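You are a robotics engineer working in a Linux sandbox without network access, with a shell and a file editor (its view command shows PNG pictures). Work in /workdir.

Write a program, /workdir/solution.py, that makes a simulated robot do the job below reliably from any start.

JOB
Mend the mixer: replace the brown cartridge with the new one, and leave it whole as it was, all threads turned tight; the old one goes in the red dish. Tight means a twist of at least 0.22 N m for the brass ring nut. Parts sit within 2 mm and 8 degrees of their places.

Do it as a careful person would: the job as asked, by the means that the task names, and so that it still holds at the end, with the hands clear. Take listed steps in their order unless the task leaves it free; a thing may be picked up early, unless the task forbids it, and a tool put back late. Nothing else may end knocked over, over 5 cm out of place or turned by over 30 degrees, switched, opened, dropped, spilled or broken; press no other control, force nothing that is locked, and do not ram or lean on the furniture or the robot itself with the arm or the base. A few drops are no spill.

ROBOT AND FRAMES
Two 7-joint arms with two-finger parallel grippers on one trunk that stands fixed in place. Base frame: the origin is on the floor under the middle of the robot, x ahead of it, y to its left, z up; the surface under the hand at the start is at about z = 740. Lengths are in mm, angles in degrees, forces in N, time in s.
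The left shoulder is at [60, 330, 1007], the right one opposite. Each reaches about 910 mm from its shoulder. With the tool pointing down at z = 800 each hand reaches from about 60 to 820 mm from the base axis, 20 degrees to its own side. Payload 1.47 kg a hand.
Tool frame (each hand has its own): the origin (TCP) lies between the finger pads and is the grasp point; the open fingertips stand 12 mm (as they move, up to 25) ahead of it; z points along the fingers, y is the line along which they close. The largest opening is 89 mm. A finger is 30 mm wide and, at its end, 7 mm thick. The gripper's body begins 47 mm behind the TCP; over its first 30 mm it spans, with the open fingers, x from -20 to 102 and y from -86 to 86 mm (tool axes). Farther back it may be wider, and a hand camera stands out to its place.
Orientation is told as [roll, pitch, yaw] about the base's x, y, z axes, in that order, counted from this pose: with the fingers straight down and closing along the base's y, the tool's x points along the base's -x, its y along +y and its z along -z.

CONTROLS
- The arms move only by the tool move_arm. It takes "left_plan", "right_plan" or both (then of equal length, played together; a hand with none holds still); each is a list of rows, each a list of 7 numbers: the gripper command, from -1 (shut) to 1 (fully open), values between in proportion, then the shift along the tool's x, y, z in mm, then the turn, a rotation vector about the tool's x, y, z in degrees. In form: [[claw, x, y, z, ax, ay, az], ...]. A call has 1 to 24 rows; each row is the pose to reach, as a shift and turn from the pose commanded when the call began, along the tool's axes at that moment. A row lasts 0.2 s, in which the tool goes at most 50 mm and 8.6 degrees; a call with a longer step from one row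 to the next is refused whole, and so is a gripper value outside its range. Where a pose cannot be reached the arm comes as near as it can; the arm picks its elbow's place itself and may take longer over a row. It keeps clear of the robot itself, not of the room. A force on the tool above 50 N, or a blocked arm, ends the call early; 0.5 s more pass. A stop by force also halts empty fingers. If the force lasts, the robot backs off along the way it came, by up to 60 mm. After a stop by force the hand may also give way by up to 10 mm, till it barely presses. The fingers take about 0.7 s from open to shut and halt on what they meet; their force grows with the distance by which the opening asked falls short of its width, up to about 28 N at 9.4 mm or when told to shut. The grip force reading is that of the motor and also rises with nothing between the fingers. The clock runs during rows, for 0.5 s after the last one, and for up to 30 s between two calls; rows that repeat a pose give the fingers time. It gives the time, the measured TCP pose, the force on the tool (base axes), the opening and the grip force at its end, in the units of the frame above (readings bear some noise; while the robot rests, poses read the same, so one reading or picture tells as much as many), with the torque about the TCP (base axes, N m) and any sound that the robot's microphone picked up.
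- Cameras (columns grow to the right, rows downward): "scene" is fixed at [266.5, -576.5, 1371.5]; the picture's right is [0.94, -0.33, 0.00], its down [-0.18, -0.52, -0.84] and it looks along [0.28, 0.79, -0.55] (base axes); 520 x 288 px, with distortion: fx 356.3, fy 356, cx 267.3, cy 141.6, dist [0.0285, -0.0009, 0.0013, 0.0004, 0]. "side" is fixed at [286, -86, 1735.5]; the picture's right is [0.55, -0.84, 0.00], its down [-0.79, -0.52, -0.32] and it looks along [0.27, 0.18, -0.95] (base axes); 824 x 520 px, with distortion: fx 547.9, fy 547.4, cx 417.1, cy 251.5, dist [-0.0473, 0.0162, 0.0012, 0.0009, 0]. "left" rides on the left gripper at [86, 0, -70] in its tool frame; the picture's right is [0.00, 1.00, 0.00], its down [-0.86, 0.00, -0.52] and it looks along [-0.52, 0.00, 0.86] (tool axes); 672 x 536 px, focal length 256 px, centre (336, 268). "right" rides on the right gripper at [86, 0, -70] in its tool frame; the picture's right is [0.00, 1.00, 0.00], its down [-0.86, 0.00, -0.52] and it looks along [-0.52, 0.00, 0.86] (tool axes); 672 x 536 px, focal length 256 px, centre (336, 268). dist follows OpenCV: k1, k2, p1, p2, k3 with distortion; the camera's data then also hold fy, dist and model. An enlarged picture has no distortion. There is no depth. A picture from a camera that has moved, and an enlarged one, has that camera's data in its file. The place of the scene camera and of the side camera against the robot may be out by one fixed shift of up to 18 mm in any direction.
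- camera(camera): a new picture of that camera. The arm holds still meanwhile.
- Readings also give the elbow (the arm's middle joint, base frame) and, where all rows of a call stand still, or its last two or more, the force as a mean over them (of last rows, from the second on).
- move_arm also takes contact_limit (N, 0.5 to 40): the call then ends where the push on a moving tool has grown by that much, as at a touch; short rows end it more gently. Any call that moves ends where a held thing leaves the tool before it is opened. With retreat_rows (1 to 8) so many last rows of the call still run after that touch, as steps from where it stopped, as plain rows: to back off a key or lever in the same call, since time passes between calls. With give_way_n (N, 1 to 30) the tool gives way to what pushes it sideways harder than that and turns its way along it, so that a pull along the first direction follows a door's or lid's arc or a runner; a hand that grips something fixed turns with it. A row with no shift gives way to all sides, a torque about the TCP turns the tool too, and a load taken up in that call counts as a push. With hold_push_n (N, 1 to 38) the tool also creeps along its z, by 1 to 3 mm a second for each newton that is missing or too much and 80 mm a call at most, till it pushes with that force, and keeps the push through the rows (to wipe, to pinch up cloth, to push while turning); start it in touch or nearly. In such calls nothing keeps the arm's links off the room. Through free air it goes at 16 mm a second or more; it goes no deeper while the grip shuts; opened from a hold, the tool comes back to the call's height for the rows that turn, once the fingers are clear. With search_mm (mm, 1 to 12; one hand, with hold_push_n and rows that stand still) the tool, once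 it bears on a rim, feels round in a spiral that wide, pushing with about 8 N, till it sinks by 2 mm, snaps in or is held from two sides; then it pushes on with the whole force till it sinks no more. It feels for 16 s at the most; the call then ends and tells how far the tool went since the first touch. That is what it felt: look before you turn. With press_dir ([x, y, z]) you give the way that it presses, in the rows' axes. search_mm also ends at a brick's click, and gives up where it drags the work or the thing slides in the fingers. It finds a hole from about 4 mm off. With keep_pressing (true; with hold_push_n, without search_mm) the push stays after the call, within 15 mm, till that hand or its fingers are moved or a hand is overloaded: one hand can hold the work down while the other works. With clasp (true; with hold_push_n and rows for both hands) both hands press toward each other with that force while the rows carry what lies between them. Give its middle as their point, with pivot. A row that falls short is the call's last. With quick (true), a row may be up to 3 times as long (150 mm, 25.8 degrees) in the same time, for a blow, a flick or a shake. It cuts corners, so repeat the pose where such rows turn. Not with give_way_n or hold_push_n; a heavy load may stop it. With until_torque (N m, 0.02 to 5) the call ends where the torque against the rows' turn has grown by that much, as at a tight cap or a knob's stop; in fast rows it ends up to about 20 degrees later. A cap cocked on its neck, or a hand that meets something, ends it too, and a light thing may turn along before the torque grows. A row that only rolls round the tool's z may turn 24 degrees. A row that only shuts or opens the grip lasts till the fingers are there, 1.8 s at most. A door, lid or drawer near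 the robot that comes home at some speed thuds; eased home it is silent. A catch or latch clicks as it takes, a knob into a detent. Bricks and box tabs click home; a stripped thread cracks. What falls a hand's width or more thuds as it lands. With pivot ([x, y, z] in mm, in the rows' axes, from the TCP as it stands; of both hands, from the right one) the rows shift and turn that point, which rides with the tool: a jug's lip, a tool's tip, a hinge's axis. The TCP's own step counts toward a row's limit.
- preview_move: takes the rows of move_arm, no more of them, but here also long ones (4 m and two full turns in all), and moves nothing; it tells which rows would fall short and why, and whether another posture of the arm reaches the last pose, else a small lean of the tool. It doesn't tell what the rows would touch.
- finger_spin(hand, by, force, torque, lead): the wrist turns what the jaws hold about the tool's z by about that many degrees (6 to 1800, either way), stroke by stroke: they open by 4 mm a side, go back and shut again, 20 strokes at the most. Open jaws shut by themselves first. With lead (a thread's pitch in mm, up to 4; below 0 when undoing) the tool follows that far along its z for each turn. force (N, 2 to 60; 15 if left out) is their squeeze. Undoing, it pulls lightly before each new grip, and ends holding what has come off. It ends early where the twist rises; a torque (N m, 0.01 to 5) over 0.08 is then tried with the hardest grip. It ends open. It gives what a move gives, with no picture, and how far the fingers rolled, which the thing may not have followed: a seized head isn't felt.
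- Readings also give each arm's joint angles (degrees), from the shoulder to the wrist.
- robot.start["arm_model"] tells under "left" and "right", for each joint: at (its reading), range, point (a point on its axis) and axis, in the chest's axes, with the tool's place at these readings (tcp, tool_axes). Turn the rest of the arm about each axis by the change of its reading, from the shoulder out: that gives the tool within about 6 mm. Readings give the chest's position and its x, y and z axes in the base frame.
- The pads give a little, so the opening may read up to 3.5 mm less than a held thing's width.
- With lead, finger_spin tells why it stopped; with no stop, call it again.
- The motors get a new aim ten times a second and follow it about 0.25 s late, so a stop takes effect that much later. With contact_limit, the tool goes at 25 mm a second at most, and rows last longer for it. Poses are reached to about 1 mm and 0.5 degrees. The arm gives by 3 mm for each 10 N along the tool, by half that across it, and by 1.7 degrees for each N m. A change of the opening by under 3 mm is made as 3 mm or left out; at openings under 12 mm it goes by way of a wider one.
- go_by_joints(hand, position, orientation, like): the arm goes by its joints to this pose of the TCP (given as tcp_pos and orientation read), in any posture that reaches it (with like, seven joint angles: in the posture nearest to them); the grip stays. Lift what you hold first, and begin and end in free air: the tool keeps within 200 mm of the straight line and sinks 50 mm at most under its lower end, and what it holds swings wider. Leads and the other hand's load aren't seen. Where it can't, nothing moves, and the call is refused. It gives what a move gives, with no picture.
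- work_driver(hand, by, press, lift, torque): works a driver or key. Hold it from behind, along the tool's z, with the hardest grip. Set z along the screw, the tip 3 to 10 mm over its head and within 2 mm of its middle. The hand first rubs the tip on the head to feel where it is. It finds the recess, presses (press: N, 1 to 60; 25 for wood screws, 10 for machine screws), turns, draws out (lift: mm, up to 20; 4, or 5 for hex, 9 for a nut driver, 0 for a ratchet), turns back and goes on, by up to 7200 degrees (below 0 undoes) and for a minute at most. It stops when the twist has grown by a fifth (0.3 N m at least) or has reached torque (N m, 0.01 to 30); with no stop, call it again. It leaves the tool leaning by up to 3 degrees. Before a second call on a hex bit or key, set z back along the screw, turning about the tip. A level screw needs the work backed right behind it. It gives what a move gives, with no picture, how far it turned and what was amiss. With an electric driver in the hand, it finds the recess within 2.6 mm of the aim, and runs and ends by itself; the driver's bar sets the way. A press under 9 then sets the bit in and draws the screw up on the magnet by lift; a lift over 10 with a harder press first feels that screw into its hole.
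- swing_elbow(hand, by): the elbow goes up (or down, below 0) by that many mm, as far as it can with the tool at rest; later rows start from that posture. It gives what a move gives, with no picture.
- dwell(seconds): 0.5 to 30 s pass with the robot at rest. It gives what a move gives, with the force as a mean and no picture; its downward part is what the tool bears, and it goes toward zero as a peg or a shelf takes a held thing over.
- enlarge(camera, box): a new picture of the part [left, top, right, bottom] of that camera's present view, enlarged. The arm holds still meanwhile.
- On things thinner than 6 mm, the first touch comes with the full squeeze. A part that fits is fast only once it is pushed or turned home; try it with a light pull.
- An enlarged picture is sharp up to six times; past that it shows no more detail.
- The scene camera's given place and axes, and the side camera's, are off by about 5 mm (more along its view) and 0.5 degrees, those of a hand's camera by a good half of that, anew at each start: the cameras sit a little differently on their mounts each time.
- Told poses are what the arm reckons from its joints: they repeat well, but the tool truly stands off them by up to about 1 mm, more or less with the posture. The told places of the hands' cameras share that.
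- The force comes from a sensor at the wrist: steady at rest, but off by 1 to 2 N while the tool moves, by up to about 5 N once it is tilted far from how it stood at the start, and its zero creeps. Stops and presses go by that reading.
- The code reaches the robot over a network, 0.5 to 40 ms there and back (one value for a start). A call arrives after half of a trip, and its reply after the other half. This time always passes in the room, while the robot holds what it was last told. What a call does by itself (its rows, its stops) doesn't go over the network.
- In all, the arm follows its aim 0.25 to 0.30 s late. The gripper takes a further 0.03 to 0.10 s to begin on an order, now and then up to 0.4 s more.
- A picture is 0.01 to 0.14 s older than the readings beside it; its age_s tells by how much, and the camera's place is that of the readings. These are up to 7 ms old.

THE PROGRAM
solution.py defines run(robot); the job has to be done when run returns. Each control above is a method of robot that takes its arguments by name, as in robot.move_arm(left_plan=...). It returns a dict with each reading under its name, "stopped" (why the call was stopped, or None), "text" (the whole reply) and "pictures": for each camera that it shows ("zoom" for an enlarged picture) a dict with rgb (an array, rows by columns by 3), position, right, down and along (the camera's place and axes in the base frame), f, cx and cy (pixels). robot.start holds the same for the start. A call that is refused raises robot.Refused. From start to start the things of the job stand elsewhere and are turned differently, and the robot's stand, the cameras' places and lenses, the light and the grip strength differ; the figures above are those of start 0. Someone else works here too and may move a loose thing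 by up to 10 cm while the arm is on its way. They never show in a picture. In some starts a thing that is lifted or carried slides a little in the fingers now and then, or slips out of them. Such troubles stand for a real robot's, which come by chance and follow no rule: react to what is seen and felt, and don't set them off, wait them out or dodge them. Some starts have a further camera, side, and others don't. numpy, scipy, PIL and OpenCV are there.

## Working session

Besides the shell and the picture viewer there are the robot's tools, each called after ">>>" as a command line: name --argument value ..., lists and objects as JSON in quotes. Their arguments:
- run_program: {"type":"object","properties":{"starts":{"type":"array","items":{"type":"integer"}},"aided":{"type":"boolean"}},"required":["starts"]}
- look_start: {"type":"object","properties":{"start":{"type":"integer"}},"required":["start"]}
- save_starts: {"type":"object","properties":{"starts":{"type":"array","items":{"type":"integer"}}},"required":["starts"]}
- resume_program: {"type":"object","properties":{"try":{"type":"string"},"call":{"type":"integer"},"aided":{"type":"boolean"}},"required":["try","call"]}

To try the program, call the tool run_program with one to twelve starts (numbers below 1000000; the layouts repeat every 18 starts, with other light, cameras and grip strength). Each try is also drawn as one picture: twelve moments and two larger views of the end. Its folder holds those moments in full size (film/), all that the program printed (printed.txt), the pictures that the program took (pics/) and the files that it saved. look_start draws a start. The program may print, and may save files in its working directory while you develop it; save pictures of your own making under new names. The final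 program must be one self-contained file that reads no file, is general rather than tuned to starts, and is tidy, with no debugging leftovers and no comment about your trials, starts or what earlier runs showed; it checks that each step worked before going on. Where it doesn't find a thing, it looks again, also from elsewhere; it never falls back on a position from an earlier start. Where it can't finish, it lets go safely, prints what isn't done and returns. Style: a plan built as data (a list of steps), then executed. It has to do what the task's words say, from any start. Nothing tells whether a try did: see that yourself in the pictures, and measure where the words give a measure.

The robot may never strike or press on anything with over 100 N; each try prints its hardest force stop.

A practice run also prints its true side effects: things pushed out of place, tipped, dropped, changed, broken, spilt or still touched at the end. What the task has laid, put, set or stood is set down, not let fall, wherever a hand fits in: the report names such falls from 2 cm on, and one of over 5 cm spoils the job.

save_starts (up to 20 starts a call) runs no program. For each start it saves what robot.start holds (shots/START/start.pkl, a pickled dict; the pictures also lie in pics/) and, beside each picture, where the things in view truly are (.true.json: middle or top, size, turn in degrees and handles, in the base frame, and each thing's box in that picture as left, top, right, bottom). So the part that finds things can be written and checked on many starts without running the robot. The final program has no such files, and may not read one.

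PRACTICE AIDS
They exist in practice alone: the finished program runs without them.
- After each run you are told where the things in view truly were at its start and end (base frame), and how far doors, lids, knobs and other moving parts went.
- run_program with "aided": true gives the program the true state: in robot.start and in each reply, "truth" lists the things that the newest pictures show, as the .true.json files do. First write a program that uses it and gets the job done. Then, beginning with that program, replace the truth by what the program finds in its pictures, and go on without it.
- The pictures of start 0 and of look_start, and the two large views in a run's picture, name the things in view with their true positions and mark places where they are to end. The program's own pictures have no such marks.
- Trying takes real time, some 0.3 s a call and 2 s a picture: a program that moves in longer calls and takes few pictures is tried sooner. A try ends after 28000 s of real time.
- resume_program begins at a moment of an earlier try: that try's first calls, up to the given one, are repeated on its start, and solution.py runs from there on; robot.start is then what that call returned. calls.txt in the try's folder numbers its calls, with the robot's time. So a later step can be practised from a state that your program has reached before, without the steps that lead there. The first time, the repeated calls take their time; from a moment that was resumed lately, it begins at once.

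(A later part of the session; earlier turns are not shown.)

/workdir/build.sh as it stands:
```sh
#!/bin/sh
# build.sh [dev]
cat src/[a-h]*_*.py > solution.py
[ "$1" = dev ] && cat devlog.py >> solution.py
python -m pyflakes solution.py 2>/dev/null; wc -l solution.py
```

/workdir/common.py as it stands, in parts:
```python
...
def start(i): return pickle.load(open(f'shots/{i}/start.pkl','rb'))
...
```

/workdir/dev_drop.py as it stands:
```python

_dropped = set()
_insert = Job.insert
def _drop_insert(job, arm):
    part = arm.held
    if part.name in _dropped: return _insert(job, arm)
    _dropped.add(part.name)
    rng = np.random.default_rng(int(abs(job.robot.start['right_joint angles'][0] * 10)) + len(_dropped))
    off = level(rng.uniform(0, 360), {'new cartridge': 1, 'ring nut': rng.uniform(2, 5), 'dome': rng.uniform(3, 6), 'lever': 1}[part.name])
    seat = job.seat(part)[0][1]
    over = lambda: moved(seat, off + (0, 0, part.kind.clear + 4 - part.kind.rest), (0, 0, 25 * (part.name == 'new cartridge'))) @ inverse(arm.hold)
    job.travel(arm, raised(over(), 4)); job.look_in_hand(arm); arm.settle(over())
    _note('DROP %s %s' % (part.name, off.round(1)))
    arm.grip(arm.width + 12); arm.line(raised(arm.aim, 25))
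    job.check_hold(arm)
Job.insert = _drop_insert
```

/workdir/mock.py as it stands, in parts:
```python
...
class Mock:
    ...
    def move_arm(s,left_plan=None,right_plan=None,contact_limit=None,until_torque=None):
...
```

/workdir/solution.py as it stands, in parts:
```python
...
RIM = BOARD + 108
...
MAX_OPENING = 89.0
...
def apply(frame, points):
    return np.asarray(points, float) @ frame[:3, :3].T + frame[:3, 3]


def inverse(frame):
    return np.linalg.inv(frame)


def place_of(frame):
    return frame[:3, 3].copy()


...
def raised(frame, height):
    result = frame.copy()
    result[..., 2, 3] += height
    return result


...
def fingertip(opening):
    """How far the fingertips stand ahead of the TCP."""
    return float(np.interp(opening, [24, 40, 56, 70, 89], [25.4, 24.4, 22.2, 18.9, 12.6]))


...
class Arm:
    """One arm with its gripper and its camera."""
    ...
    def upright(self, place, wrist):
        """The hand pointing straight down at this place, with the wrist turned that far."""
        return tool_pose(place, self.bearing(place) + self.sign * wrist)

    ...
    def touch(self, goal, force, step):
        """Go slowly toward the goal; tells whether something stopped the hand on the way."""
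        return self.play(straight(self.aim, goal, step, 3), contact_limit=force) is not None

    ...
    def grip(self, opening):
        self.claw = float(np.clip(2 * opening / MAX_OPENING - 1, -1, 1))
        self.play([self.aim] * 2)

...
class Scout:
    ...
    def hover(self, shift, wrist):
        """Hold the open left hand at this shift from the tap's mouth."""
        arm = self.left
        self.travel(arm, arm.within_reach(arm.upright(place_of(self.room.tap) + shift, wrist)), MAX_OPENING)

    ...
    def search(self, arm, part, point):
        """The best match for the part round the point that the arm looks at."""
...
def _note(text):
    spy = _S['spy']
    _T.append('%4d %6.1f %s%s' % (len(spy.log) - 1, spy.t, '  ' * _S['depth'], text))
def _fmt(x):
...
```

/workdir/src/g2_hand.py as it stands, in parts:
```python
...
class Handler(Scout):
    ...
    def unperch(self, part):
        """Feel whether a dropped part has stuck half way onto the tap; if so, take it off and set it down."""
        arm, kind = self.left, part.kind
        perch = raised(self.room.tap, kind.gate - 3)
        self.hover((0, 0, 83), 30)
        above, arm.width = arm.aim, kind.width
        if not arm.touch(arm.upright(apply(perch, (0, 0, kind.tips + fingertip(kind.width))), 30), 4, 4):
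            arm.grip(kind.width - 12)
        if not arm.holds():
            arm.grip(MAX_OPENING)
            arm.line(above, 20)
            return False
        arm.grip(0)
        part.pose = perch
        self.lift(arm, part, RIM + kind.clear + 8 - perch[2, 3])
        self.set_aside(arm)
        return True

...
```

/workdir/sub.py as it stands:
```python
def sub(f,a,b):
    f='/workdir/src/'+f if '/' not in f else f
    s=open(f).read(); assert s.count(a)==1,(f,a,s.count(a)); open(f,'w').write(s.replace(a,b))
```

View /workdir/v/a.png

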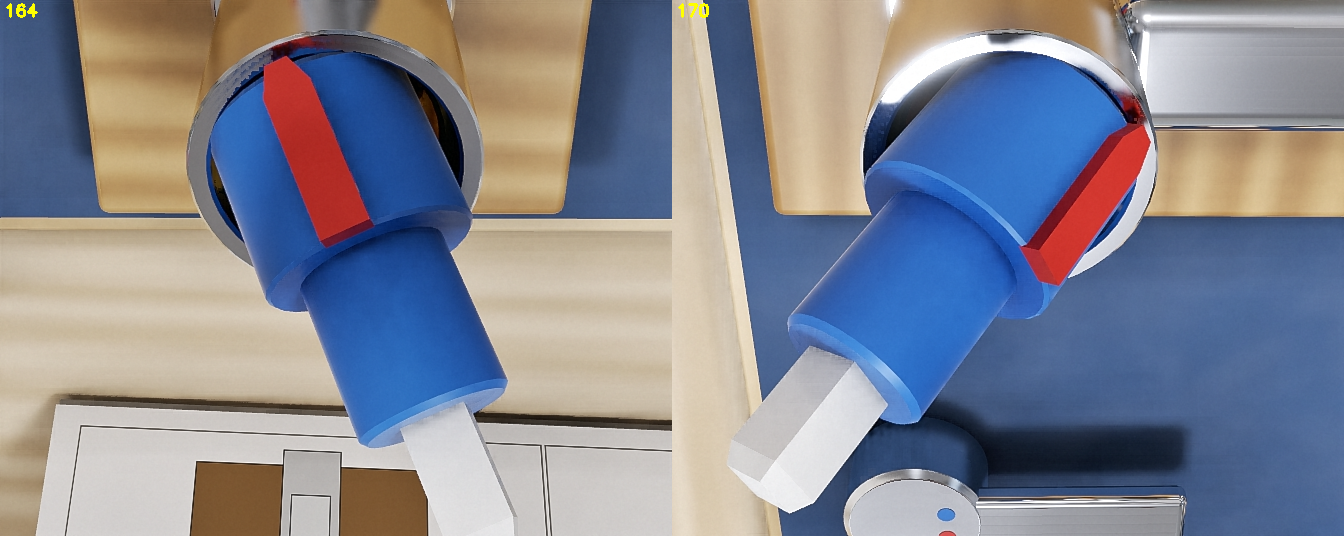

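```bash
cd /workdir; python - <<'E'
from sub import sub
sub('g2_hand.py','''        perch = raised(self.room.tap, kind.gate - 3)
        self.hover((0, 0, 83), 30)
        above, arm.width = arm.aim, kind.width
        if not arm.touch(arm.upright(apply(perch, (0, 0, kind.tips + fingertip(kind.width))), 30), 4, 4):
            arm.grip(kind.width - 12)
''','''        perch = raised(self.room.tap, kind.gate - 7)
        self.hover((0, 0, 83), 30)
        above, arm.width = arm.aim, 2 * kind.radius
        if not arm.touch(arm.upright((*perch[:2, 3], max(perch[2, 3], RIM) + 4 + fingertip(arm.width)), 30), 4, 4):
            arm.grip(arm.width - 12)
''')
E
sed -i "s/'ring nut': rng.uniform(2, 5)/'ring nut': rng.uniform(5, 8)/" dev_drop.py; ./build.sh dev; cat dev_drop.py >> solution.py; awk 'length>120' src/*
```

```text
1927 solution.py
```

>>> run_program --starts '[0,2,7,15]'

```text
start 0: the program ran to its end; ended at 884 s after 491 calls; force stops 0; side effects: none; picture: runs/028_start0/film.png
truly, at the start (base frame, mm): new cartridge middle [554.0, -15.0, 787.0], turned -21.0 degrees; chrome dome cover middle [577.0, 90.0, 867.0], turned -90.0 degrees; chrome mixer lever middle [546.0, 90.0, 891.0], turned -90.0 degrees; red dish top [525.0, -122.0, 753.0], turned -90.0 degrees; mixer tap body middle [553.0, 90.0, 803.0], turned -90.0 degrees; blue work board middle [555.0, 90.0, 744.0], turned -90.0 degrees; red dish middle [525.0, -122.0, 760.0], turned -90.0 degrees
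truly, at the end (base frame, mm): new cartridge middle [576.0, 89.0, 857.0], turned -89.0 degrees; chrome dome cover middle [577.0, 90.0, 867.0], turned -93.0 degrees; chrome mixer lever middle [546.0, 88.0, 891.0], turned -88.0 degrees; brown cartridge middle [524.0, -124.0, 791.0], turned -89.0 degrees; red dish top [525.0, -122.0, 753.0], turned -90.0 degrees; yellow duster middle [570.0, -657.0, 979.0], its own corners [[563.0, -557.0, 892.0], [556.0, -751.0, 898.0], [587.0, -746.0, 898.0], [572.0, -557.0, 905.0]], 8% lying open; red dish middle [525.0, -122.0, 760.0], turned -90.0 degrees
set the new cartridge in: the new cartridge slipped out of the fingers
screw the ring nut tight: the ring nut slipped out of the fingers
snap the dome on: the dome slipped out of the fingers
snap the lever on: the lever slipped out of the fingers
The mixer is mended and the old cartridge is in the dish.

start 2: the program ran to its end; ended at 899 s after 527 calls; force stops 0; side effects: none; picture: runs/028_start2/film.png
truly, at the start (base frame, mm): new cartridge middle [639.0, -74.0, 787.0], turned 47.0 degrees; chrome dome cover middle [577.0, 90.0, 867.0], turned -90.0 degrees; chrome mixer lever middle [546.0, 90.0, 891.0], turned -90.0 degrees; red dish top [525.0, -122.0, 753.0], turned -90.0 degrees; red dish middle [525.0, -122.0, 760.0], turned -90.0 degrees; mixer tap body middle [553.0, 90.0, 803.0], turned -90.0 degrees
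truly, at the end (base frame, mm): new cartridge middle [577.0, 90.0, 857.0], turned -92.0 degrees; chrome dome cover middle [578.0, 90.0, 867.0], turned -97.0 degrees; chrome mixer lever middle [546.0, 91.0, 891.0], turned -92.0 degrees; brown cartridge middle [523.0, -124.0, 791.0], turned -89.0 degrees; red dish top [525.0, -122.0, 753.0], turned -90.0 degrees; yellow duster middle [570.0, -657.0, 979.0], its own corners [[563.0, -557.0, 892.0], [556.0, -751.0, 898.0], [587.0, -746.0, 898.0], [572.0, -557.0, 905.0]], 8% lying open; red dish middle [525.0, -122.0, 760.0], turned -90.0 degrees
set the new cartridge in: the new cartridge slipped out of the fingers
screw the ring nut tight: the ring nut slipped out of the fingers
snap the dome on: the dome slipped out of the fingers
snap the lever on: the lever slipped out of the fingers
The mixer is mended and the old cartridge is in the dish.

start 7: the program ran to its end; ended at 787 s after 474 calls; force stops 0; side effects: none; picture: runs/028_start7/film.png
truly, at the start (base frame, mm): new cartridge middle [505.0, 85.0, 787.0], turned -156.0 degrees; chrome dome cover middle [527.0, 190.0, 867.0], turned -90.0 degrees; chrome mixer lever middle [496.0, 190.0, 891.0], turned -90.0 degrees; red dish top [475.0, -22.0, 753.0], turned -90.0 degrees; red dish middle [475.0, -22.0, 760.0], turned -90.0 degrees; mixer tap body middle [503.0, 190.0, 803.0], turned -90.0 degrees; blue work board middle [505.0, 190.0, 744.0], turned -90.0 degrees
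truly, at the end (base frame, mm): new cartridge middle [527.0, 190.0, 857.0], turned -90.0 degrees; chrome dome cover middle [528.0, 190.0, 867.0], turned -83.0 degrees; chrome mixer lever middle [497.0, 190.0, 891.0], turned -90.0 degrees; brown cartridge middle [473.0, -24.0, 791.0], turned -89.0 degrees; red dish top [475.0, -22.0, 753.0], turned -90.0 degrees; yellow duster middle [520.0, -557.0, 979.0], its own corners [[513.0, -457.0, 892.0], [506.0, -651.0, 898.0], [537.0, -646.0, 898.0], [522.0, -457.0, 905.0]], 8% lying open; mixer tap body middle [504.0, 190.0, 803.0], turned -90.0 degrees; blue work board middle [505.0, 190.0, 744.0], turned -90.0 degrees
set the new cartridge in: the new cartridge slipped out of the fingers
screw the ring nut tight: the ring nut slipped out of the fingers
snap the dome on: the dome slipped out of the fingers
snap the lever on: the lever slipped out of the fingers
The mixer is mended and the old cartridge is in the dish.

start 15: the program ran to its end; ended at 823 s after 493 calls; force stops 0; side effects: none; picture: runs/028_start15/film.png
truly, at the start (base frame, mm): new cartridge middle [645.0, 21.0, 787.0], turned -166.0 degrees; chrome dome cover middle [677.0, 140.0, 867.0], turned -90.0 degrees; chrome mixer lever middle [646.0, 140.0, 891.0], turned -90.0 degrees; red dish top [701.0, -72.0, 753.0], turned 103.0 degrees; mixer tap body middle [653.0, 140.0, 803.0], turned -90.0 degrees; blue work board middle [655.0, 140.0, 744.0], turned -90.0 degrees
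truly, at the end (base frame, mm): new cartridge middle [677.0, 140.0, 857.0], turned -90.0 degrees; chrome dome cover middle [678.0, 140.0, 867.0], turned -90.0 degrees; chrome mixer lever middle [647.0, 140.0, 891.0], turned -90.0 degrees; brown cartridge middle [702.0, -70.0, 791.0], turned -68.0 degrees; red dish top [702.0, -72.0, 753.0], turned 103.0 degrees
set the new cartridge in: the new cartridge slipped out of the fingers
screw the ring nut tight: the ring nut slipped out of the fingers
snap the dome on: the dome slipped out of the fingers
snap the lever on: the lever slipped out of the fingers
The mixer is mended and the old cartridge is in the dish.
```

```bash
cd /workdir; for s in 0 2 7 15; do echo == $s; awk '/DROP/{print; d=1} d&&/find_on_tap.*\(0\.[5-9]/{print; d=0} d&&/find_part.*\(0\.[6-9]/{print;d=0} / unperch\(/{p=1;d=0} p{print} /= unperch/{p=0}' runs/028_start$s/trace.txt | grep -E "DROP|find_on_tap|unperch|find_in_hand|grip\(left, [0-9]+\.|find_part|lower|!!" | cut -c1-190; done; python summ.py 028
```

```text
== 0
 158  298.8   DROP new cartridge [-0.8  0.6  0. ]
 202  344.5     unperch(new cartridge)
 205  357.1       grip(left, 23.00) -> None at T[576.8, 90.9, 885.9, 5.1, -0.3, 0.1] w 35.7 F [0.1, 0.1, 0.1] tw 0.01 poppop
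 208  360.0         find_in_hand(P[577.2, 90.2, 872.2, -179.9, 0.0]) -> (0.34, P[585.4, 90.9, 871.6, 142.8, 18.7]) cpu 21.0
 210  384.3         find_in_hand(P[632.0, -34.7, 784.0, -160.1, 0.4]) -> (0.31, P[636.0, -33.7, 778.3, 164.7, 12.5]) cpu 17.2
 213  406.7         lower(left, T[631.1, -35.0, 790.9, 25.0, -0.3, 0.1], 4) -> 4.67 at T[632.2, -34.5, 795.6, 24.9, -0.7, -0.1] w 35.7 F [-0.1, -0.3, 0.2] tw 0.00 poppop
 216  413.6         find_in_hand(P[554.8, 339.6, 785.0, -159.6, 0.2]) -> (0.35, P[559.3, 341.8, 781.7, 167.6, 14.3]) cpu 19.0
 219  437.0         lower(left, T[556.2, 340.0, 790.9, 25.0, -0.3, 0.1], 4) -> 4.61 at T[554.9, 339.9, 795.5, 25.4, -0.4, 0.3] w 35.7 F [-0.4, -0.1, 0.6] tw 0.00 poppop
 222  443.7         find_in_hand(P[579.7, -35.7, 784.2, -140.2, 0.1]) -> (0.33, P[585.6, -30.1, 783.9, 178.8, 18.9]) cpu 21.6
 225  469.8         lower(left, T[580.9, -35.1, 790.9, 45.0, -0.3, 0.1], 4) -> 4.78 at T[579.4, -35.7, 795.7, 44.8, -0.2, 0.0] w 35.7 F [-0.4, -0.3, 0.3] tw 0.00 poppop
 226  471.0           grip(left, 57.00) -> None at T[579.4, -35.7, 795.7, 44.8, -0.2, 0.0] w 57.0 F [-0.4, -0.2, 0.1] tw 0.00 poppop
 228  472.1         find_part(new cartridge, P[581.4, -35.5, 749.0, -140.0, 0.0]) -> (0.81, P[578.9, -39.3, 749.2, -107.9, 0.0])
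 228  472.1     = unperch -> True
 270  535.9   DROP ring nut [5.7 0.6 0. ]
 277  543.3       find_on_tap(ring nut, P[576.9, 89.5, 857.0, -180.0, 0.0]) -> (0.81, P[577.2, 89.8, 853.3, 171.0, 0.0])
 351  684.3   DROP dome [-3.7 -0.8  0. ]
 358  691.7       find_on_tap(dome, P[577.2, 89.6, 857.0, 179.8, 0.0]) -> (0.80, P[577.6, 90.1, 858.1, 179.8, 0.0])
 386  726.3   DROP lever [0.6 0.8 0. ]
 424  767.6     unperch(lever)
 427  778.1       grip(left, 33.00) -> None at T[577.4, 89.9, 914.1, 5.2, -0.1, 0.1] w 45.5 F [-1.4, 0.2, 1.6] tw -0.04 snap
 430  780.8         find_in_hand(P[576.6, 89.9, 908.5, 179.9, 0.0]) -> (0.67, P[578.2, 89.6, 910.2, -178.8, 24.6]) cpu 14.2
 432  798.7         find_in_hand(P[480.8, 239.2, 807.2, -178.8, 24.6]) -> (0.72, P[480.8, 239.0, 807.3, -178.6, 24.6])
 434  805.1         lower(left, T[480.1, 239.7, 798.4, 5.2, -0.1, 0.1], 4) -> -10.71 at T[480.2, 239.7, 787.7, 5.3, -0.1, 0.1] w 45.1 F [-1.4, 0.5, -0.6] tw 0.00 snap
 437  808.5         find_in_hand(P[531.2, 239.1, 807.2, -178.6, 24.6]) -> (0.70, P[531.1, 239.0, 807.2, -178.6, 24.5])
 439  815.0         lower(left, T[530.2, 239.8, 798.3, 5.2, -0.1, 0.1], 4) -> -10.60 at T[529.9, 239.6, 787.7, 5.2, 0.1, 0.2] w 45.1 F [-1.3, 0.9, 0.8] tw -0.04 snap
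 442  818.3         find_in_hand(P[581.2, 239.5, 806.8, -178.6, 24.5]) -> (0.71, P[580.7, 239.6, 806.5, -177.9, 21.6])
 444  824.6         lower(left, T[580.7, 239.7, 794.3, 5.2, -0.1, 0.1], 4) -> -10.17 at T[581.0, 238.9, 784.1, 5.2, 0.1, 0.2] w 44.8 F [-1.2, 0.6, 1.2] tw -0.02 snap
 445  826.0           grip(left, 67.00) -> None at T[580.7, 239.1, 783.0, 5.2, 0.1, 0.1] w 67.2 F [-1.3, 0.2, 0.5] tw 0.01 snap
 447  826.9         find_part(lever, P[581.5, 239.5, 749.0, -177.9, 0.0]) -> (0.82, P[581.7, 238.8, 749.2, -176.8, 0.0])
 447  826.9     = unperch -> True
== 2
 161  298.6   DROP new cartridge [-0.3  1.   0. ]
 202  341.5     unperch(new cartridge)
 205  353.9       grip(left, 23.00) -> None at T[577.0, 89.9, 885.4, 4.8, 0.0, 0.0] w 35.1 F [-0.4, 0.4, 0.4] tw 0.01 poppop
 208  357.0         find_in_hand(P[576.8, 89.3, 872.3, 179.9, 0.1]) -> (0.31, P[562.2, 88.3, 874.8, 141.5, 4.8]) cpu 21.1
 210  380.9         find_in_hand(P[632.7, -37.4, 783.6, -160.3, 0.2]) -> (0.23, P[645.2, -33.2, 779.9, -119.1, 10.8]) cpu 21.6
 212  406.4         lower(left, T[633.5, -36.8, 790.4, 24.9, 0.0, 0.0], 4) -> 3.19 at T[632.5, -37.3, 793.6, 24.6, 0.0, 0.2] w 34.8 F [-0.4, -0.9, 0.5] tw 0.01 poppop
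 213  407.5           grip(left, 57.00) -> None at T[632.5, -37.3, 793.6, 24.6, 0.0, 0.2] w 56.7 F [-0.8, -0.7, 0.2] tw 0.00 poppop
 215  408.8         find_part(new cartridge, P[633.6, -36.9, 749.0, -160.0, 0.0]) -> (0.01, P[630.2, -45.5, 749.0, -69.8, 0.0])
 215  408.8     = unperch -> True
 320  588.6   DROP ring nut [ 0.7 -7.8  0. ]
 327  596.1       find_on_tap(ring nut, P[576.5, 89.2, 857.0, 179.9, 0.0]) -> (0.84, P[577.5, 89.6, 852.8, 170.2, 0.0])
 393  728.5   DROP dome [-4.  -2.5  0. ]
 400  735.4       find_on_tap(dome, P[577.1, 89.3, 857.0, 179.6, 0.0]) -> (0.83, P[577.5, 89.2, 858.0, 179.6, 0.0])
 433  774.4   DROP lever [ 0.7 -0.7  0. ]
 471  815.1     unperch(lever)
 474  825.6       grip(left, 33.00) -> None at T[577.3, 90.1, 914.3, 5.2, 0.0, -0.1] w 44.3 F [0.0, -2.6, 0.3] tw 0.02 snap
 477  828.3         find_in_hand(P[577.2, 90.6, 908.4, 179.8, 0.1]) -> (0.71, P[578.0, 90.5, 909.2, 179.0, 16.6])
 479  834.1         find_in_hand(P[560.4, 264.0, 784.3, -150.4, 0.2]) -> (0.83, P[560.9, 264.4, 784.0, -152.0, 1.0])
 481  840.1         lower(left, T[565.5, 267.8, 775.7, 37.5, 17.4, -0.1], 4) -> 0.30 at T[566.5, 268.2, 776.0, 37.4, 17.1, -0.0] w 44.3 F [-0.8, -0.8, 0.0] tw -0.03 snap
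 482  841.2           grip(left, 67.00) -> None at T[566.5, 268.2, 776.0, 37.4, 17.1, -0.0] w 66.7 F [-0.6, -0.4, -0.3] tw -0.01 snap
 484  842.2         find_part(lever, P[560.1, 263.4, 749.0, -150.0, 0.0]) -> (0.87, P[561.2, 263.9, 748.9, -150.2, 0.0])
 484  842.2     = unperch -> True
== 7
 162  297.1   DROP new cartridge [ 0.5 -0.9  0. ]
 206  344.8     unperch(new cartridge)
 209  357.0       grip(left, 23.00) -> None at T[525.7, 189.2, 885.5, 13.2, 0.0, -0.1] w 34.7 F [-0.1, -0.4, 0.1] tw 0.03 poppop
 212  359.9         find_in_hand(P[525.5, 190.2, 871.8, 179.4, 0.0]) -> (0.68, P[525.6, 189.1, 869.4, -142.6, 16.9]) cpu 18.4
 214  383.5         find_in_hand(P[583.6, 58.9, 782.8, -60.1, 0.1]) -> (0.72, P[583.6, 59.2, 782.9, -60.4, 0.5])
 216  389.6         lower(left, T[585.7, 46.9, 791.0, 96.8, -16.5, 0.7], 4) -> -0.51 at T[585.9, 46.1, 790.5, 96.9, -16.5, 0.8] w 34.7 F [0.1, 0.1, 0.1] tw 0.02 poppop
 217  390.8           grip(left, 57.00) -> None at T[585.9, 46.1, 790.5, 96.9, -16.5, 0.8] w 56.9 F [-0.3, -0.2, -0.4] tw 0.01 poppop
 219  391.9         find_part(new cartridge, P[583.9, 59.7, 749.0, -60.0, 0.0]) -> (0.78, P[584.3, 57.2, 748.6, -60.7, 0.0])
 219  391.9     = unperch -> True
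 265  461.9   DROP ring nut [-3.5  6.8  0. ]
 272  468.7       find_on_tap(ring nut, P[526.3, 188.2, 857.0, 179.1, 0.0]) -> (0.76, P[527.0, 189.1, 852.8, -175.2, 0.0])
 340  607.1   DROP dome [-1.1 -3.4  0. ]
 347  614.3       find_on_tap(dome, P[527.1, 188.3, 857.0, 178.8, 0.0]) -> (0.79, P[527.5, 188.7, 858.0, 178.8, 0.0])
 376  650.0   DROP lever [ 0.9 -0.4  0. ]
 414  691.5     unperch(lever)
 417  701.6       grip(left, 33.00) -> None at T[527.3, 189.2, 914.7, 13.4, -0.1, 0.0] w 44.5 F [-0.1, -2.3, 0.9] tw 0.00 snap
 420  704.3         find_in_hand(P[526.8, 190.5, 908.3, 179.0, 0.1]) -> (0.63, P[527.7, 190.0, 911.4, 175.3, 25.7]) cpu 12.0
 422  719.8         find_in_hand(P[484.9, 335.6, 807.5, 175.3, 25.9]) -> (0.72, P[486.1, 335.5, 807.4, 179.7, 28.0])
 424  726.3         lower(left, T[482.6, 334.5, 802.2, 13.6, -0.4, 0.3], 4) -> -7.78 at T[483.4, 335.2, 794.4, 13.5, -0.3, 0.3] w 43.9 F [0.1, -0.2, -1.6] tw 0.03 snap
 425  727.6           grip(left, 67.00) -> None at T[483.1, 334.3, 794.8, 13.5, -0.4, 0.3] w 66.4 F [-0.5, 0.0, -0.6] tw 0.03 snap
 427  728.6         find_part(lever, P[484.3, 334.8, 749.0, 179.7, 0.0]) -> (0.77, P[485.5, 335.5, 749.3, -178.3, 0.0])
 427  728.6     = unperch -> True
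== 15
 172  321.0   DROP new cartridge [0.4 0.9 0. ]
 217  374.6     unperch(new cartridge)
 220  390.5       grip(left, 23.00) -> None at T[675.9, 140.1, 885.5, 12.9, 0.2, -0.3] w 34.8 F [0.7, -0.7, 0.3] tw 0.00 poppop
 223  393.4         find_in_hand(P[676.0, 141.2, 872.7, -180.0, 0.1]) -> (0.72, P[676.5, 140.6, 870.0, -142.3, 17.2]) cpu 21.1
 225  416.7         find_in_hand(P[574.4, 9.8, 784.1, -120.3, 0.4]) -> (0.73, P[574.7, 9.9, 784.2, -120.4, 0.3])
 227  422.7         lower(left, T[564.1, 2.1, 791.2, 36.2, -16.9, 0.2], 4) -> -0.36 at T[563.9, 1.6, 790.8, 36.4, -16.7, -0.1] w 34.8 F [0.3, -0.2, 0.3] tw 0.02 poppop
 228  424.1           grip(left, 57.00) -> None at T[563.9, 1.6, 790.8, 36.4, -16.7, -0.1] w 56.8 F [0.5, -0.1, 0.2] tw 0.02 poppop
 230  425.3         find_part(new cartridge, P[575.1, 10.1, 749.0, -120.0, 0.0]) -> (0.75, P[573.6, 8.7, 748.8, -119.2, 0.0])
 230  425.3     = unperch -> True
 271  489.4   DROP ring nut [-5.2 -4.8  0. ]
 278  497.4       find_on_tap(ring nut, P[677.0, 139.3, 857.0, -179.9, 0.0]) -> (0.82, P[677.8, 139.9, 852.6, 176.6, 0.0])
 352  643.8   DROP dome [-4.8 -3.4  0. ]
 359  650.5       find_on_tap(dome, P[677.6, 139.4, 857.0, 179.5, 0.0]) -> (0.80, P[677.7, 140.4, 858.0, 179.5, 0.0])
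 392  690.2   DROP lever [-0. -1.  0.]
 430  732.0     unperch(lever)
 433  743.1       grip(left, 33.00) -> None at T[679.7, 140.3, 913.3, 13.4, 0.5, 0.0] w 44.8 F [0.6, -0.5, -0.1] tw 0.01 snap
 436  745.9         find_in_hand(P[679.8, 140.3, 908.8, 179.8, 0.1]) -> (0.76, P[678.7, 140.2, 906.3, 179.3, 9.5])
 438  750.9         find_in_hand(P[574.3, 9.8, 783.3, -164.9, 0.6]) -> (0.77, P[574.5, 10.1, 783.1, -164.3, 0.7])
 440  757.0         lower(left, T[579.6, 13.2, 778.3, 28.0, 10.3, -1.9], 4) -> -0.01 at T[579.3, 12.7, 778.3, 28.2, 10.6, -1.6] w 44.8 F [0.4, -0.1, -0.1] tw -0.01 snap
 441  758.1           grip(left, 67.00) -> None at T[579.4, 12.7, 778.3, 28.2, 10.6, -1.6] w 66.8 F [0.5, -0.2, 0.0] tw -0.01 snap
 443  759.1         find_part(lever, P[575.1, 10.1, 749.0, -165.0, 0.0]) -> (0.84, P[574.3, 9.3, 749.1, -165.0, 0.0])
 443  759.1     = unperch -> True
start0 tw [0.33, 0.34, 0.48] dome end-start [-0.2  0.4] lever [ 0.2 -0.2] F 20 j1 149 [[-4, 2, 18], [-4, 2, 20]] ppss ['123:unwind'] minscore 0.0
start15 tw [0.25, 0.4, 0.52] dome end-start [0.5 0.6] lever [-0.3 -0.1] F 20 j1 47 [[-3, 1, 20], [-3, 1, 20]] ppss [] minscore 0.0
start2 tw [0.36, 0.24, 0.49] dome end-start [-0.  -0.1] lever [-0.2 -0.1] F 20 j1 150 [[-4, 1, 20], [-3, 2, 20]] ppss ['123:unwind'] minscore 0.0
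start7 tw [0.32, 0.41, 0.49] dome end-start [ 0.  -0.2] lever [-0.2 -0.3] F 19 j1 92 [[-2, 3, 18], [-5, 1, 18]] ppss [] minscore 0.0
```

```bash
cd /workdir; cat > dev_slip.py <<'E'

_slips = {}
_play = Arm.play
def _slip_play(arm, poses, **limits):
    if 'rng' not in _slips: _slips['rng'] = np.random.default_rng(int(abs(np.sum(arm.robot.start['pictures']['left']['rgb'][::7, ::7], dtype=np.int64))))
    rng = _slips['rng']
    if not arm.held or limits or len(poses) < 8 or _slips.get(arm.held.name, 0) >= 1 or rng.random() > 0.6:
        return _play(arm, poses, **limits)
    _slips[arm.held.name] = 1
    k = int(rng.integers(0, len(poses) - 3))
    if k > 8:
        if _play(arm, poses[:k - 8]): return 'stopped'
        poses, k = poses[k - 8:], 8
    rows = []
    for i, change in enumerate(inverse(arm.aim) @ np.array(poses[:k + 3])):
        rows.append([arm.claw if i < k else min(1, 2 * (arm.width + 16) / MAX_OPENING - 1), *place_of(change).round(3).tolist(), *Rotation.from_matrix(change[:3, :3]).as_rotvec(degrees=True).round(3).tolist()])
    _note('DROP %s at %s' % (arm.held.name, _fmt(poses[k] @ arm.hold)))
    arm.reading = arm.robot.move_arm(**{arm.side + '_plan': rows})
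    arm.aim = arm.tool
    return 'slip'
Arm.play = _slip_play
E
./build.sh dev; cat dev_slip.py >> solution.py; python mock.py 0 >/dev/null; cat > t43.py <<'E'
import sys,glob,re
for f in sorted(glob.glob(f'runs/{sys.argv[1]}_start*/trace.txt')):
    L=open(f).read().split('\n');print('==',f)
    for i,l in enumerate(L):
        if 'DROP' in l or 'held thing left' in l:
            nxt=next((x for x in L[i:] if re.search(r'find_(part|on_tap).*-> \(0\.[6-9]|= unperch -> True',x)),'')
            print(re.sub(r' +',' ',l)[:90],'=>',re.sub(r' +',' ',nxt)[:16],re.sub(r'.*-> ','',nxt))
E
```

```text
1927 solution.py
```

>>> run_program --starts '[1,3,6,8,10,11,12,14]'

```text
start 1: the program ran to its end; ended at 1306 s after 897 calls; force stops 0; side effects: none; picture: runs/029_start1/film.png
truly, at the start (base frame, mm): new cartridge middle [746.0, -116.0, 787.0], turned 120.0 degrees; chrome dome cover middle [677.0, 40.0, 867.0], turned -90.0 degrees; chrome mixer lever middle [646.0, 40.0, 891.0], turned -90.0 degrees; red dish top [625.0, -172.0, 753.0], turned -90.0 degrees; red dish middle [625.0, -172.0, 760.0], turned -90.0 degrees
truly, at the end (base frame, mm): new cartridge middle [583.0, 189.0, 787.0], turned 111.0 degrees; chrome dome cover middle [677.0, 40.0, 867.0], turned -90.0 degrees; chrome mixer lever middle [796.0, 200.0, 758.0], turned -58.0 degrees; brown cartridge middle [676.0, 40.0, 857.0], turned -90.0 degrees; red dish top [625.0, -172.0, 753.0], turned -90.0 degrees
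pull off the lever: the lever slipped out of the fingers
pull off the lever: the lever is not to be seen
pull off the lever: the lever is not to be seen
pull off the lever: the lever is not to be seen
pull off the lever: the lever is not to be seen
pull off the lever: the lever is not to be seen
Not done: pull off the lever; pull off the dome; unscrew the ring nut; put the old cartridge in the dish; set the new cartridge in; screw the ring nut tight; snap the dome on; snap the lever on; see that the old cartridge is in the dish.

start 3: the program ran to its end; ended at 1276 s after 892 calls; force stops 0; side effects: none; picture: runs/029_start3/film.png
truly, at the start (base frame, mm): new cartridge middle [649.0, -108.0, 787.0], turned -125.0 degrees; chrome dome cover middle [577.0, -10.0, 867.0], turned -90.0 degrees; chrome mixer lever middle [546.0, -10.0, 891.0], turned -90.0 degrees; red dish top [632.0, -226.0, 753.0], turned 13.0 degrees; mixer tap body middle [553.0, -10.0, 803.0], turned -90.0 degrees; blue work board middle [555.0, -10.0, 744.0], turned -90.0 degrees
truly, at the end (base frame, mm): new cartridge middle [561.0, 138.0, 787.0], turned -130.0 degrees; chrome dome cover middle [577.0, -10.0, 867.0], turned -90.0 degrees; chrome mixer lever middle [505.0, -151.0, 762.0], turned 145.0 degrees; brown cartridge middle [576.0, -10.0, 857.0], turned -90.0 degrees; red dish top [634.0, -228.0, 753.0], turned 14.0 degrees
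pull off the lever: the lever slipped out of the fingers
pull off the lever: the lever is not to be seen
pull off the lever: the lever is not to be seen
pull off the lever: the lever is not to be seen
pull off the lever: the lever is not to be seen
pull off the lever: the lever is not to be seen
Not done: pull off the lever; pull off the dome; unscrew the ring nut; put the old cartridge in the dish; set the new cartridge in; screw the ring nut tight; snap the dome on; snap the lever on; see that the old cartridge is in the dish.

start 6: the program ran to its end; ended at 1312 s after 929 calls; force stops 0; side effects: none; picture: runs/029_start6/film.png
truly, at the start (base frame, mm): new cartridge middle [721.0, -41.0, 787.0], turned 4.0 degrees; chrome dome cover middle [677.0, 140.0, 867.0], turned -90.0 degrees; chrome mixer lever middle [646.0, 140.0, 891.0], turned -90.0 degrees; red dish top [625.0, -72.0, 753.0], turned -90.0 degrees; mixer tap body middle [653.0, 140.0, 803.0], turned -90.0 degrees; blue work board middle [655.0, 140.0, 744.0], turned -90.0 degrees; red dish middle [625.0, -72.0, 760.0], turned -90.0 degrees
truly, at the end (base frame, mm): new cartridge middle [654.0, 290.0, 787.0], turned 14.0 degrees; chrome dome cover middle [677.0, 140.0, 867.0], turned -90.0 degrees; chrome mixer lever middle [716.0, 519.0, 753.0], turned -22.0 degrees; brown cartridge middle [676.0, 140.0, 857.0], turned -90.0 degrees; red dish top [625.0, -72.0, 753.0], turned -90.0 degrees
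stand the new cartridge ready: the new cartridge slipped out of the fingers
pull off the lever: the lever slipped out of the fingers
pull off the lever: the lever is not to be seen
pull off the lever: the lever is not to be seen
pull off the lever: the lever is not to be seen
pull off the lever: the lever is not to be seen
pull off the lever: the lever is not to be seen
Not done: pull off the lever; pull off the dome; unscrew the ring nut; put the old cartridge in the dish; set the new cartridge in; screw the ring nut tight; snap the dome on; snap the lever on; see that the old cartridge is in the dish.

start 8: the program ran to its end; ended at 1288 s after 629 calls; force stops 0; side effects: none; picture: runs/029_start8/film.png
truly, at the start (base frame, mm): new cartridge middle [681.0, -17.0, 757.0], turned 95.0 degrees; chrome dome cover middle [527.0, 190.0, 867.0], turned -90.0 degrees; chrome mixer lever middle [496.0, 190.0, 891.0], turned -90.0 degrees; red dish top [475.0, -22.0, 753.0], turned -90.0 degrees; red dish middle [475.0, -22.0, 760.0], turned -90.0 degrees; mixer tap body middle [503.0, 190.0, 803.0], turned -90.0 degrees; blue work board middle [505.0, 190.0, 744.0], turned -90.0 degrees
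truly, at the end (base frame, mm): new cartridge middle [526.0, 190.0, 857.0], turned -92.0 degrees; chrome dome cover middle [528.0, 190.0, 867.0], turned -91.0 degrees; chrome mixer lever middle [496.0, 190.0, 891.0], turned -91.0 degrees; brown cartridge middle [473.0, -22.0, 791.0], turned -89.0 degrees; red dish top [475.0, -22.0, 753.0], turned -90.0 degrees; yellow duster middle [520.0, -557.0, 979.0], its own corners [[513.0, -456.0, 892.0], [507.0, -650.0, 898.0], [538.0, -646.0, 898.0], [522.0, -457.0, 905.0]], 8% lying open; mixer tap body middle [504.0, 190.0, 803.0], turned -90.0 degrees; blue work board middle [505.0, 190.0, 744.0], turned -90.0 degrees
stand the new cartridge ready: the new cartridge slipped out of the fingers
pull off the lever: the lever slipped out of the fingers
unscrew the ring nut: the ring nut slipped out of the fingers
screw the ring nut tight: the ring nut cannot be brought into a good position
screw the ring nut tight: the ring nut cannot be brought into a good position
screw the ring nut tight: the ring nut cannot be brought into a good position
screw the ring nut tight: the ring nut cannot be brought into a good position
screw the ring nut tight: the ring nut cannot be brought into a good position
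The mixer is mended and the old cartridge is in the dish.

start 10: the program ran to its end; ended at 2013 s after 1314 calls; force stops 0; side effects: none; picture: runs/029_start10/film.png
truly, at the start (base frame, mm): new cartridge middle [703.0, 29.0, 787.0], turned -141.0 degrees; chrome dome cover middle [627.0, 190.0, 867.0], turned -90.0 degrees; chrome mixer lever middle [596.0, 190.0, 891.0], turned -90.0 degrees; red dish top [575.0, -22.0, 753.0], turned -90.0 degrees; mixer tap body middle [603.0, 190.0, 803.0], turned -90.0 degrees; red dish middle [575.0, -22.0, 760.0], turned -90.0 degrees; blue work board middle [605.0, 190.0, 744.0], turned -90.0 degrees
truly, at the end (base frame, mm): new cartridge middle [627.0, 190.0, 857.0], turned -89.0 degrees; chrome dome cover middle [628.0, 190.0, 867.0], turned -91.0 degrees; chrome mixer lever middle [577.0, 339.0, 762.0], turned 89.0 degrees; brown cartridge middle [573.0, -24.0, 791.0], turned -98.0 degrees; red dish top [575.0, -22.0, 753.0], turned -90.0 degrees; yellow duster middle [620.0, -557.0, 979.0], its own corners [[613.0, -457.0, 892.0], [606.0, -651.0, 898.0], [637.0, -646.0, 898.0], [622.0, -457.0, 905.0]], 8% lying open; mixer tap body middle [604.0, 190.0, 803.0], turned -90.0 degrees
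unscrew the ring nut: the ring nut slipped out of the fingers
put the old cartridge in the dish: the old cartridge slipped out of the fingers
set the new cartridge in: the new cartridge slipped out of the fingers
snap the dome on: the dome slipped out of the fingers
snap the lever on: the lever slipped out of the fingers
snap the lever on: the lever is not to be seen
snap the lever on: the lever is not to be seen
snap the lever on: the lever is not to be seen
snap the lever on: the lever is not to be seen
snap the lever on: the lever is not to be seen
Not done: snap the lever on; see that the old cartridge is in the dish.

start 11: the program ran to its end; ended at 1300 s after 901 calls; force stops 0; side effects: none; picture: runs/029_start11/film.png
truly, at the start (base frame, mm): new cartridge middle [688.0, -154.0, 787.0], turned -112.0 degrees; chrome dome cover middle [627.0, 40.0, 867.0], turned -90.0 degrees; chrome mixer lever middle [596.0, 40.0, 891.0], turned -90.0 degrees; red dish top [575.0, -172.0, 753.0], turned -90.0 degrees; red dish middle [575.0, -172.0, 760.0], turned -90.0 degrees; mixer tap body middle [603.0, 40.0, 803.0], turned -90.0 degrees
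truly, at the end (base frame, mm): new cartridge middle [524.0, 189.0, 787.0], turned -70.0 degrees; chrome dome cover middle [627.0, 40.0, 867.0], turned -90.0 degrees; chrome mixer lever middle [749.0, 258.0, 758.0], turned -83.0 degrees; brown cartridge middle [626.0, 40.0, 857.0], turned -90.0 degrees; red dish top [575.0, -172.0, 753.0], turned -90.0 degrees; red dish middle [575.0, -172.0, 760.0], turned -90.0 degrees
pull off the lever: the lever slipped out of the fingers
pull off the lever: the lever is not to be seen
pull off the lever: the lever is not to be seen
pull off the lever: the lever is not to be seen
pull off the lever: the lever is not to be seen
pull off the lever: the lever is not to be seen
Not done: pull off the lever; pull off the dome; unscrew the ring nut; put the old cartridge in the dish; set the new cartridge in; screw the ring nut tight; snap the dome on; snap the lever on; see that the old cartridge is in the dish.

start 12: the program ran to its end; ended at 1778 s after 997 calls; force stops 0; side effects: mixer cartridge was dropped, not set down; mixer lever was dropped, not set down; mixer nut was dropped, not set down; picture: runs/029_start12/film.png
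truly, at the start (base frame, mm): new cartridge middle [690.0, -114.0, 787.0], turned -99.0 degrees; chrome dome cover middle [627.0, -10.0, 867.0], turned -90.0 degrees; chrome mixer lever middle [596.0, -10.0, 891.0], turned -90.0 degrees; red dish top [575.0, -222.0, 753.0], turned -90.0 degrees; mixer tap body middle [603.0, -10.0, 803.0], turned -90.0 degrees; blue work board middle [605.0, -10.0, 744.0], turned -90.0 degrees
truly, at the end (base frame, mm): new cartridge middle [580.0, 58.0, 785.0], turned -38.0 degrees; chrome dome cover middle [683.0, 212.0, 759.0], turned -90.0 degrees; chrome mixer lever middle [627.0, 100.0, 762.0], turned -115.0 degrees; brown cartridge middle [575.0, -225.0, 791.0], turned -20.0 degrees; red dish top [575.0, -222.0, 753.0], turned -90.0 degrees; red dish middle [575.0, -222.0, 760.0], turned -90.0 degrees
pull off the lever: the lever slipped out of the fingers
unscrew the ring nut: the ring nut slipped out of the fingers
put the old cartridge in the dish: the old cartridge slipped out of the fingers
set the new cartridge in: the new cartridge slipped out of the fingers
set the new cartridge in: the new cartridge is not to be seen
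set the new cartridge in: the new cartridge is not to be seen
set the new cartridge in: the new cartridge is not to be seen
set the new cartridge in: the new cartridge is not to be seen
set the new cartridge in: the new cartridge is not to be seen
Not done: set the new cartridge in; screw the ring nut tight; snap the dome on; snap the lever on; see that the old cartridge is in the dish.

start 14: the program ran to its end; ended at 1010 s after 583 calls; force stops 0; side effects: none; picture: runs/029_start14/film.png
truly, at the start (base frame, mm): new cartridge middle [755.0, -84.0, 778.0], turned 111.0 degrees; chrome dome cover middle [627.0, 90.0, 867.0], turned -90.0 degrees; chrome mixer lever middle [596.0, 90.0, 891.0], turned -90.0 degrees; red dish top [575.0, -122.0, 753.0], turned -90.0 degrees; mixer tap body middle [603.0, 90.0, 803.0], turned -90.0 degrees; blue work board middle [605.0, 90.0, 744.0], turned -90.0 degrees; red dish middle [575.0, -122.0, 760.0], turned -90.0 degrees
truly, at the end (base frame, mm): new cartridge middle [626.0, 90.0, 857.0], turned -92.0 degrees; chrome dome cover middle [627.0, 90.0, 867.0], turned -97.0 degrees; chrome mixer lever middle [596.0, 90.0, 891.0], turned -91.0 degrees; brown cartridge middle [572.0, -124.0, 791.0], turned -32.0 degrees; red dish top [575.0, -122.0, 753.0], turned -90.0 degrees
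stand the new cartridge ready: the new cartridge slipped out of the fingers
pull off the dome: the dome slipped out of the fingers
unscrew the ring nut: the ring nut slipped out of the fingers
put the old cartridge in the dish: the old cartridge slipped out of the fingers
screw the ring nut tight: the ring nut slipped out of the fingers
snap the lever on: the lever slipped out of the fingers
The mixer is mended and the old cartridge is in the dish.
```

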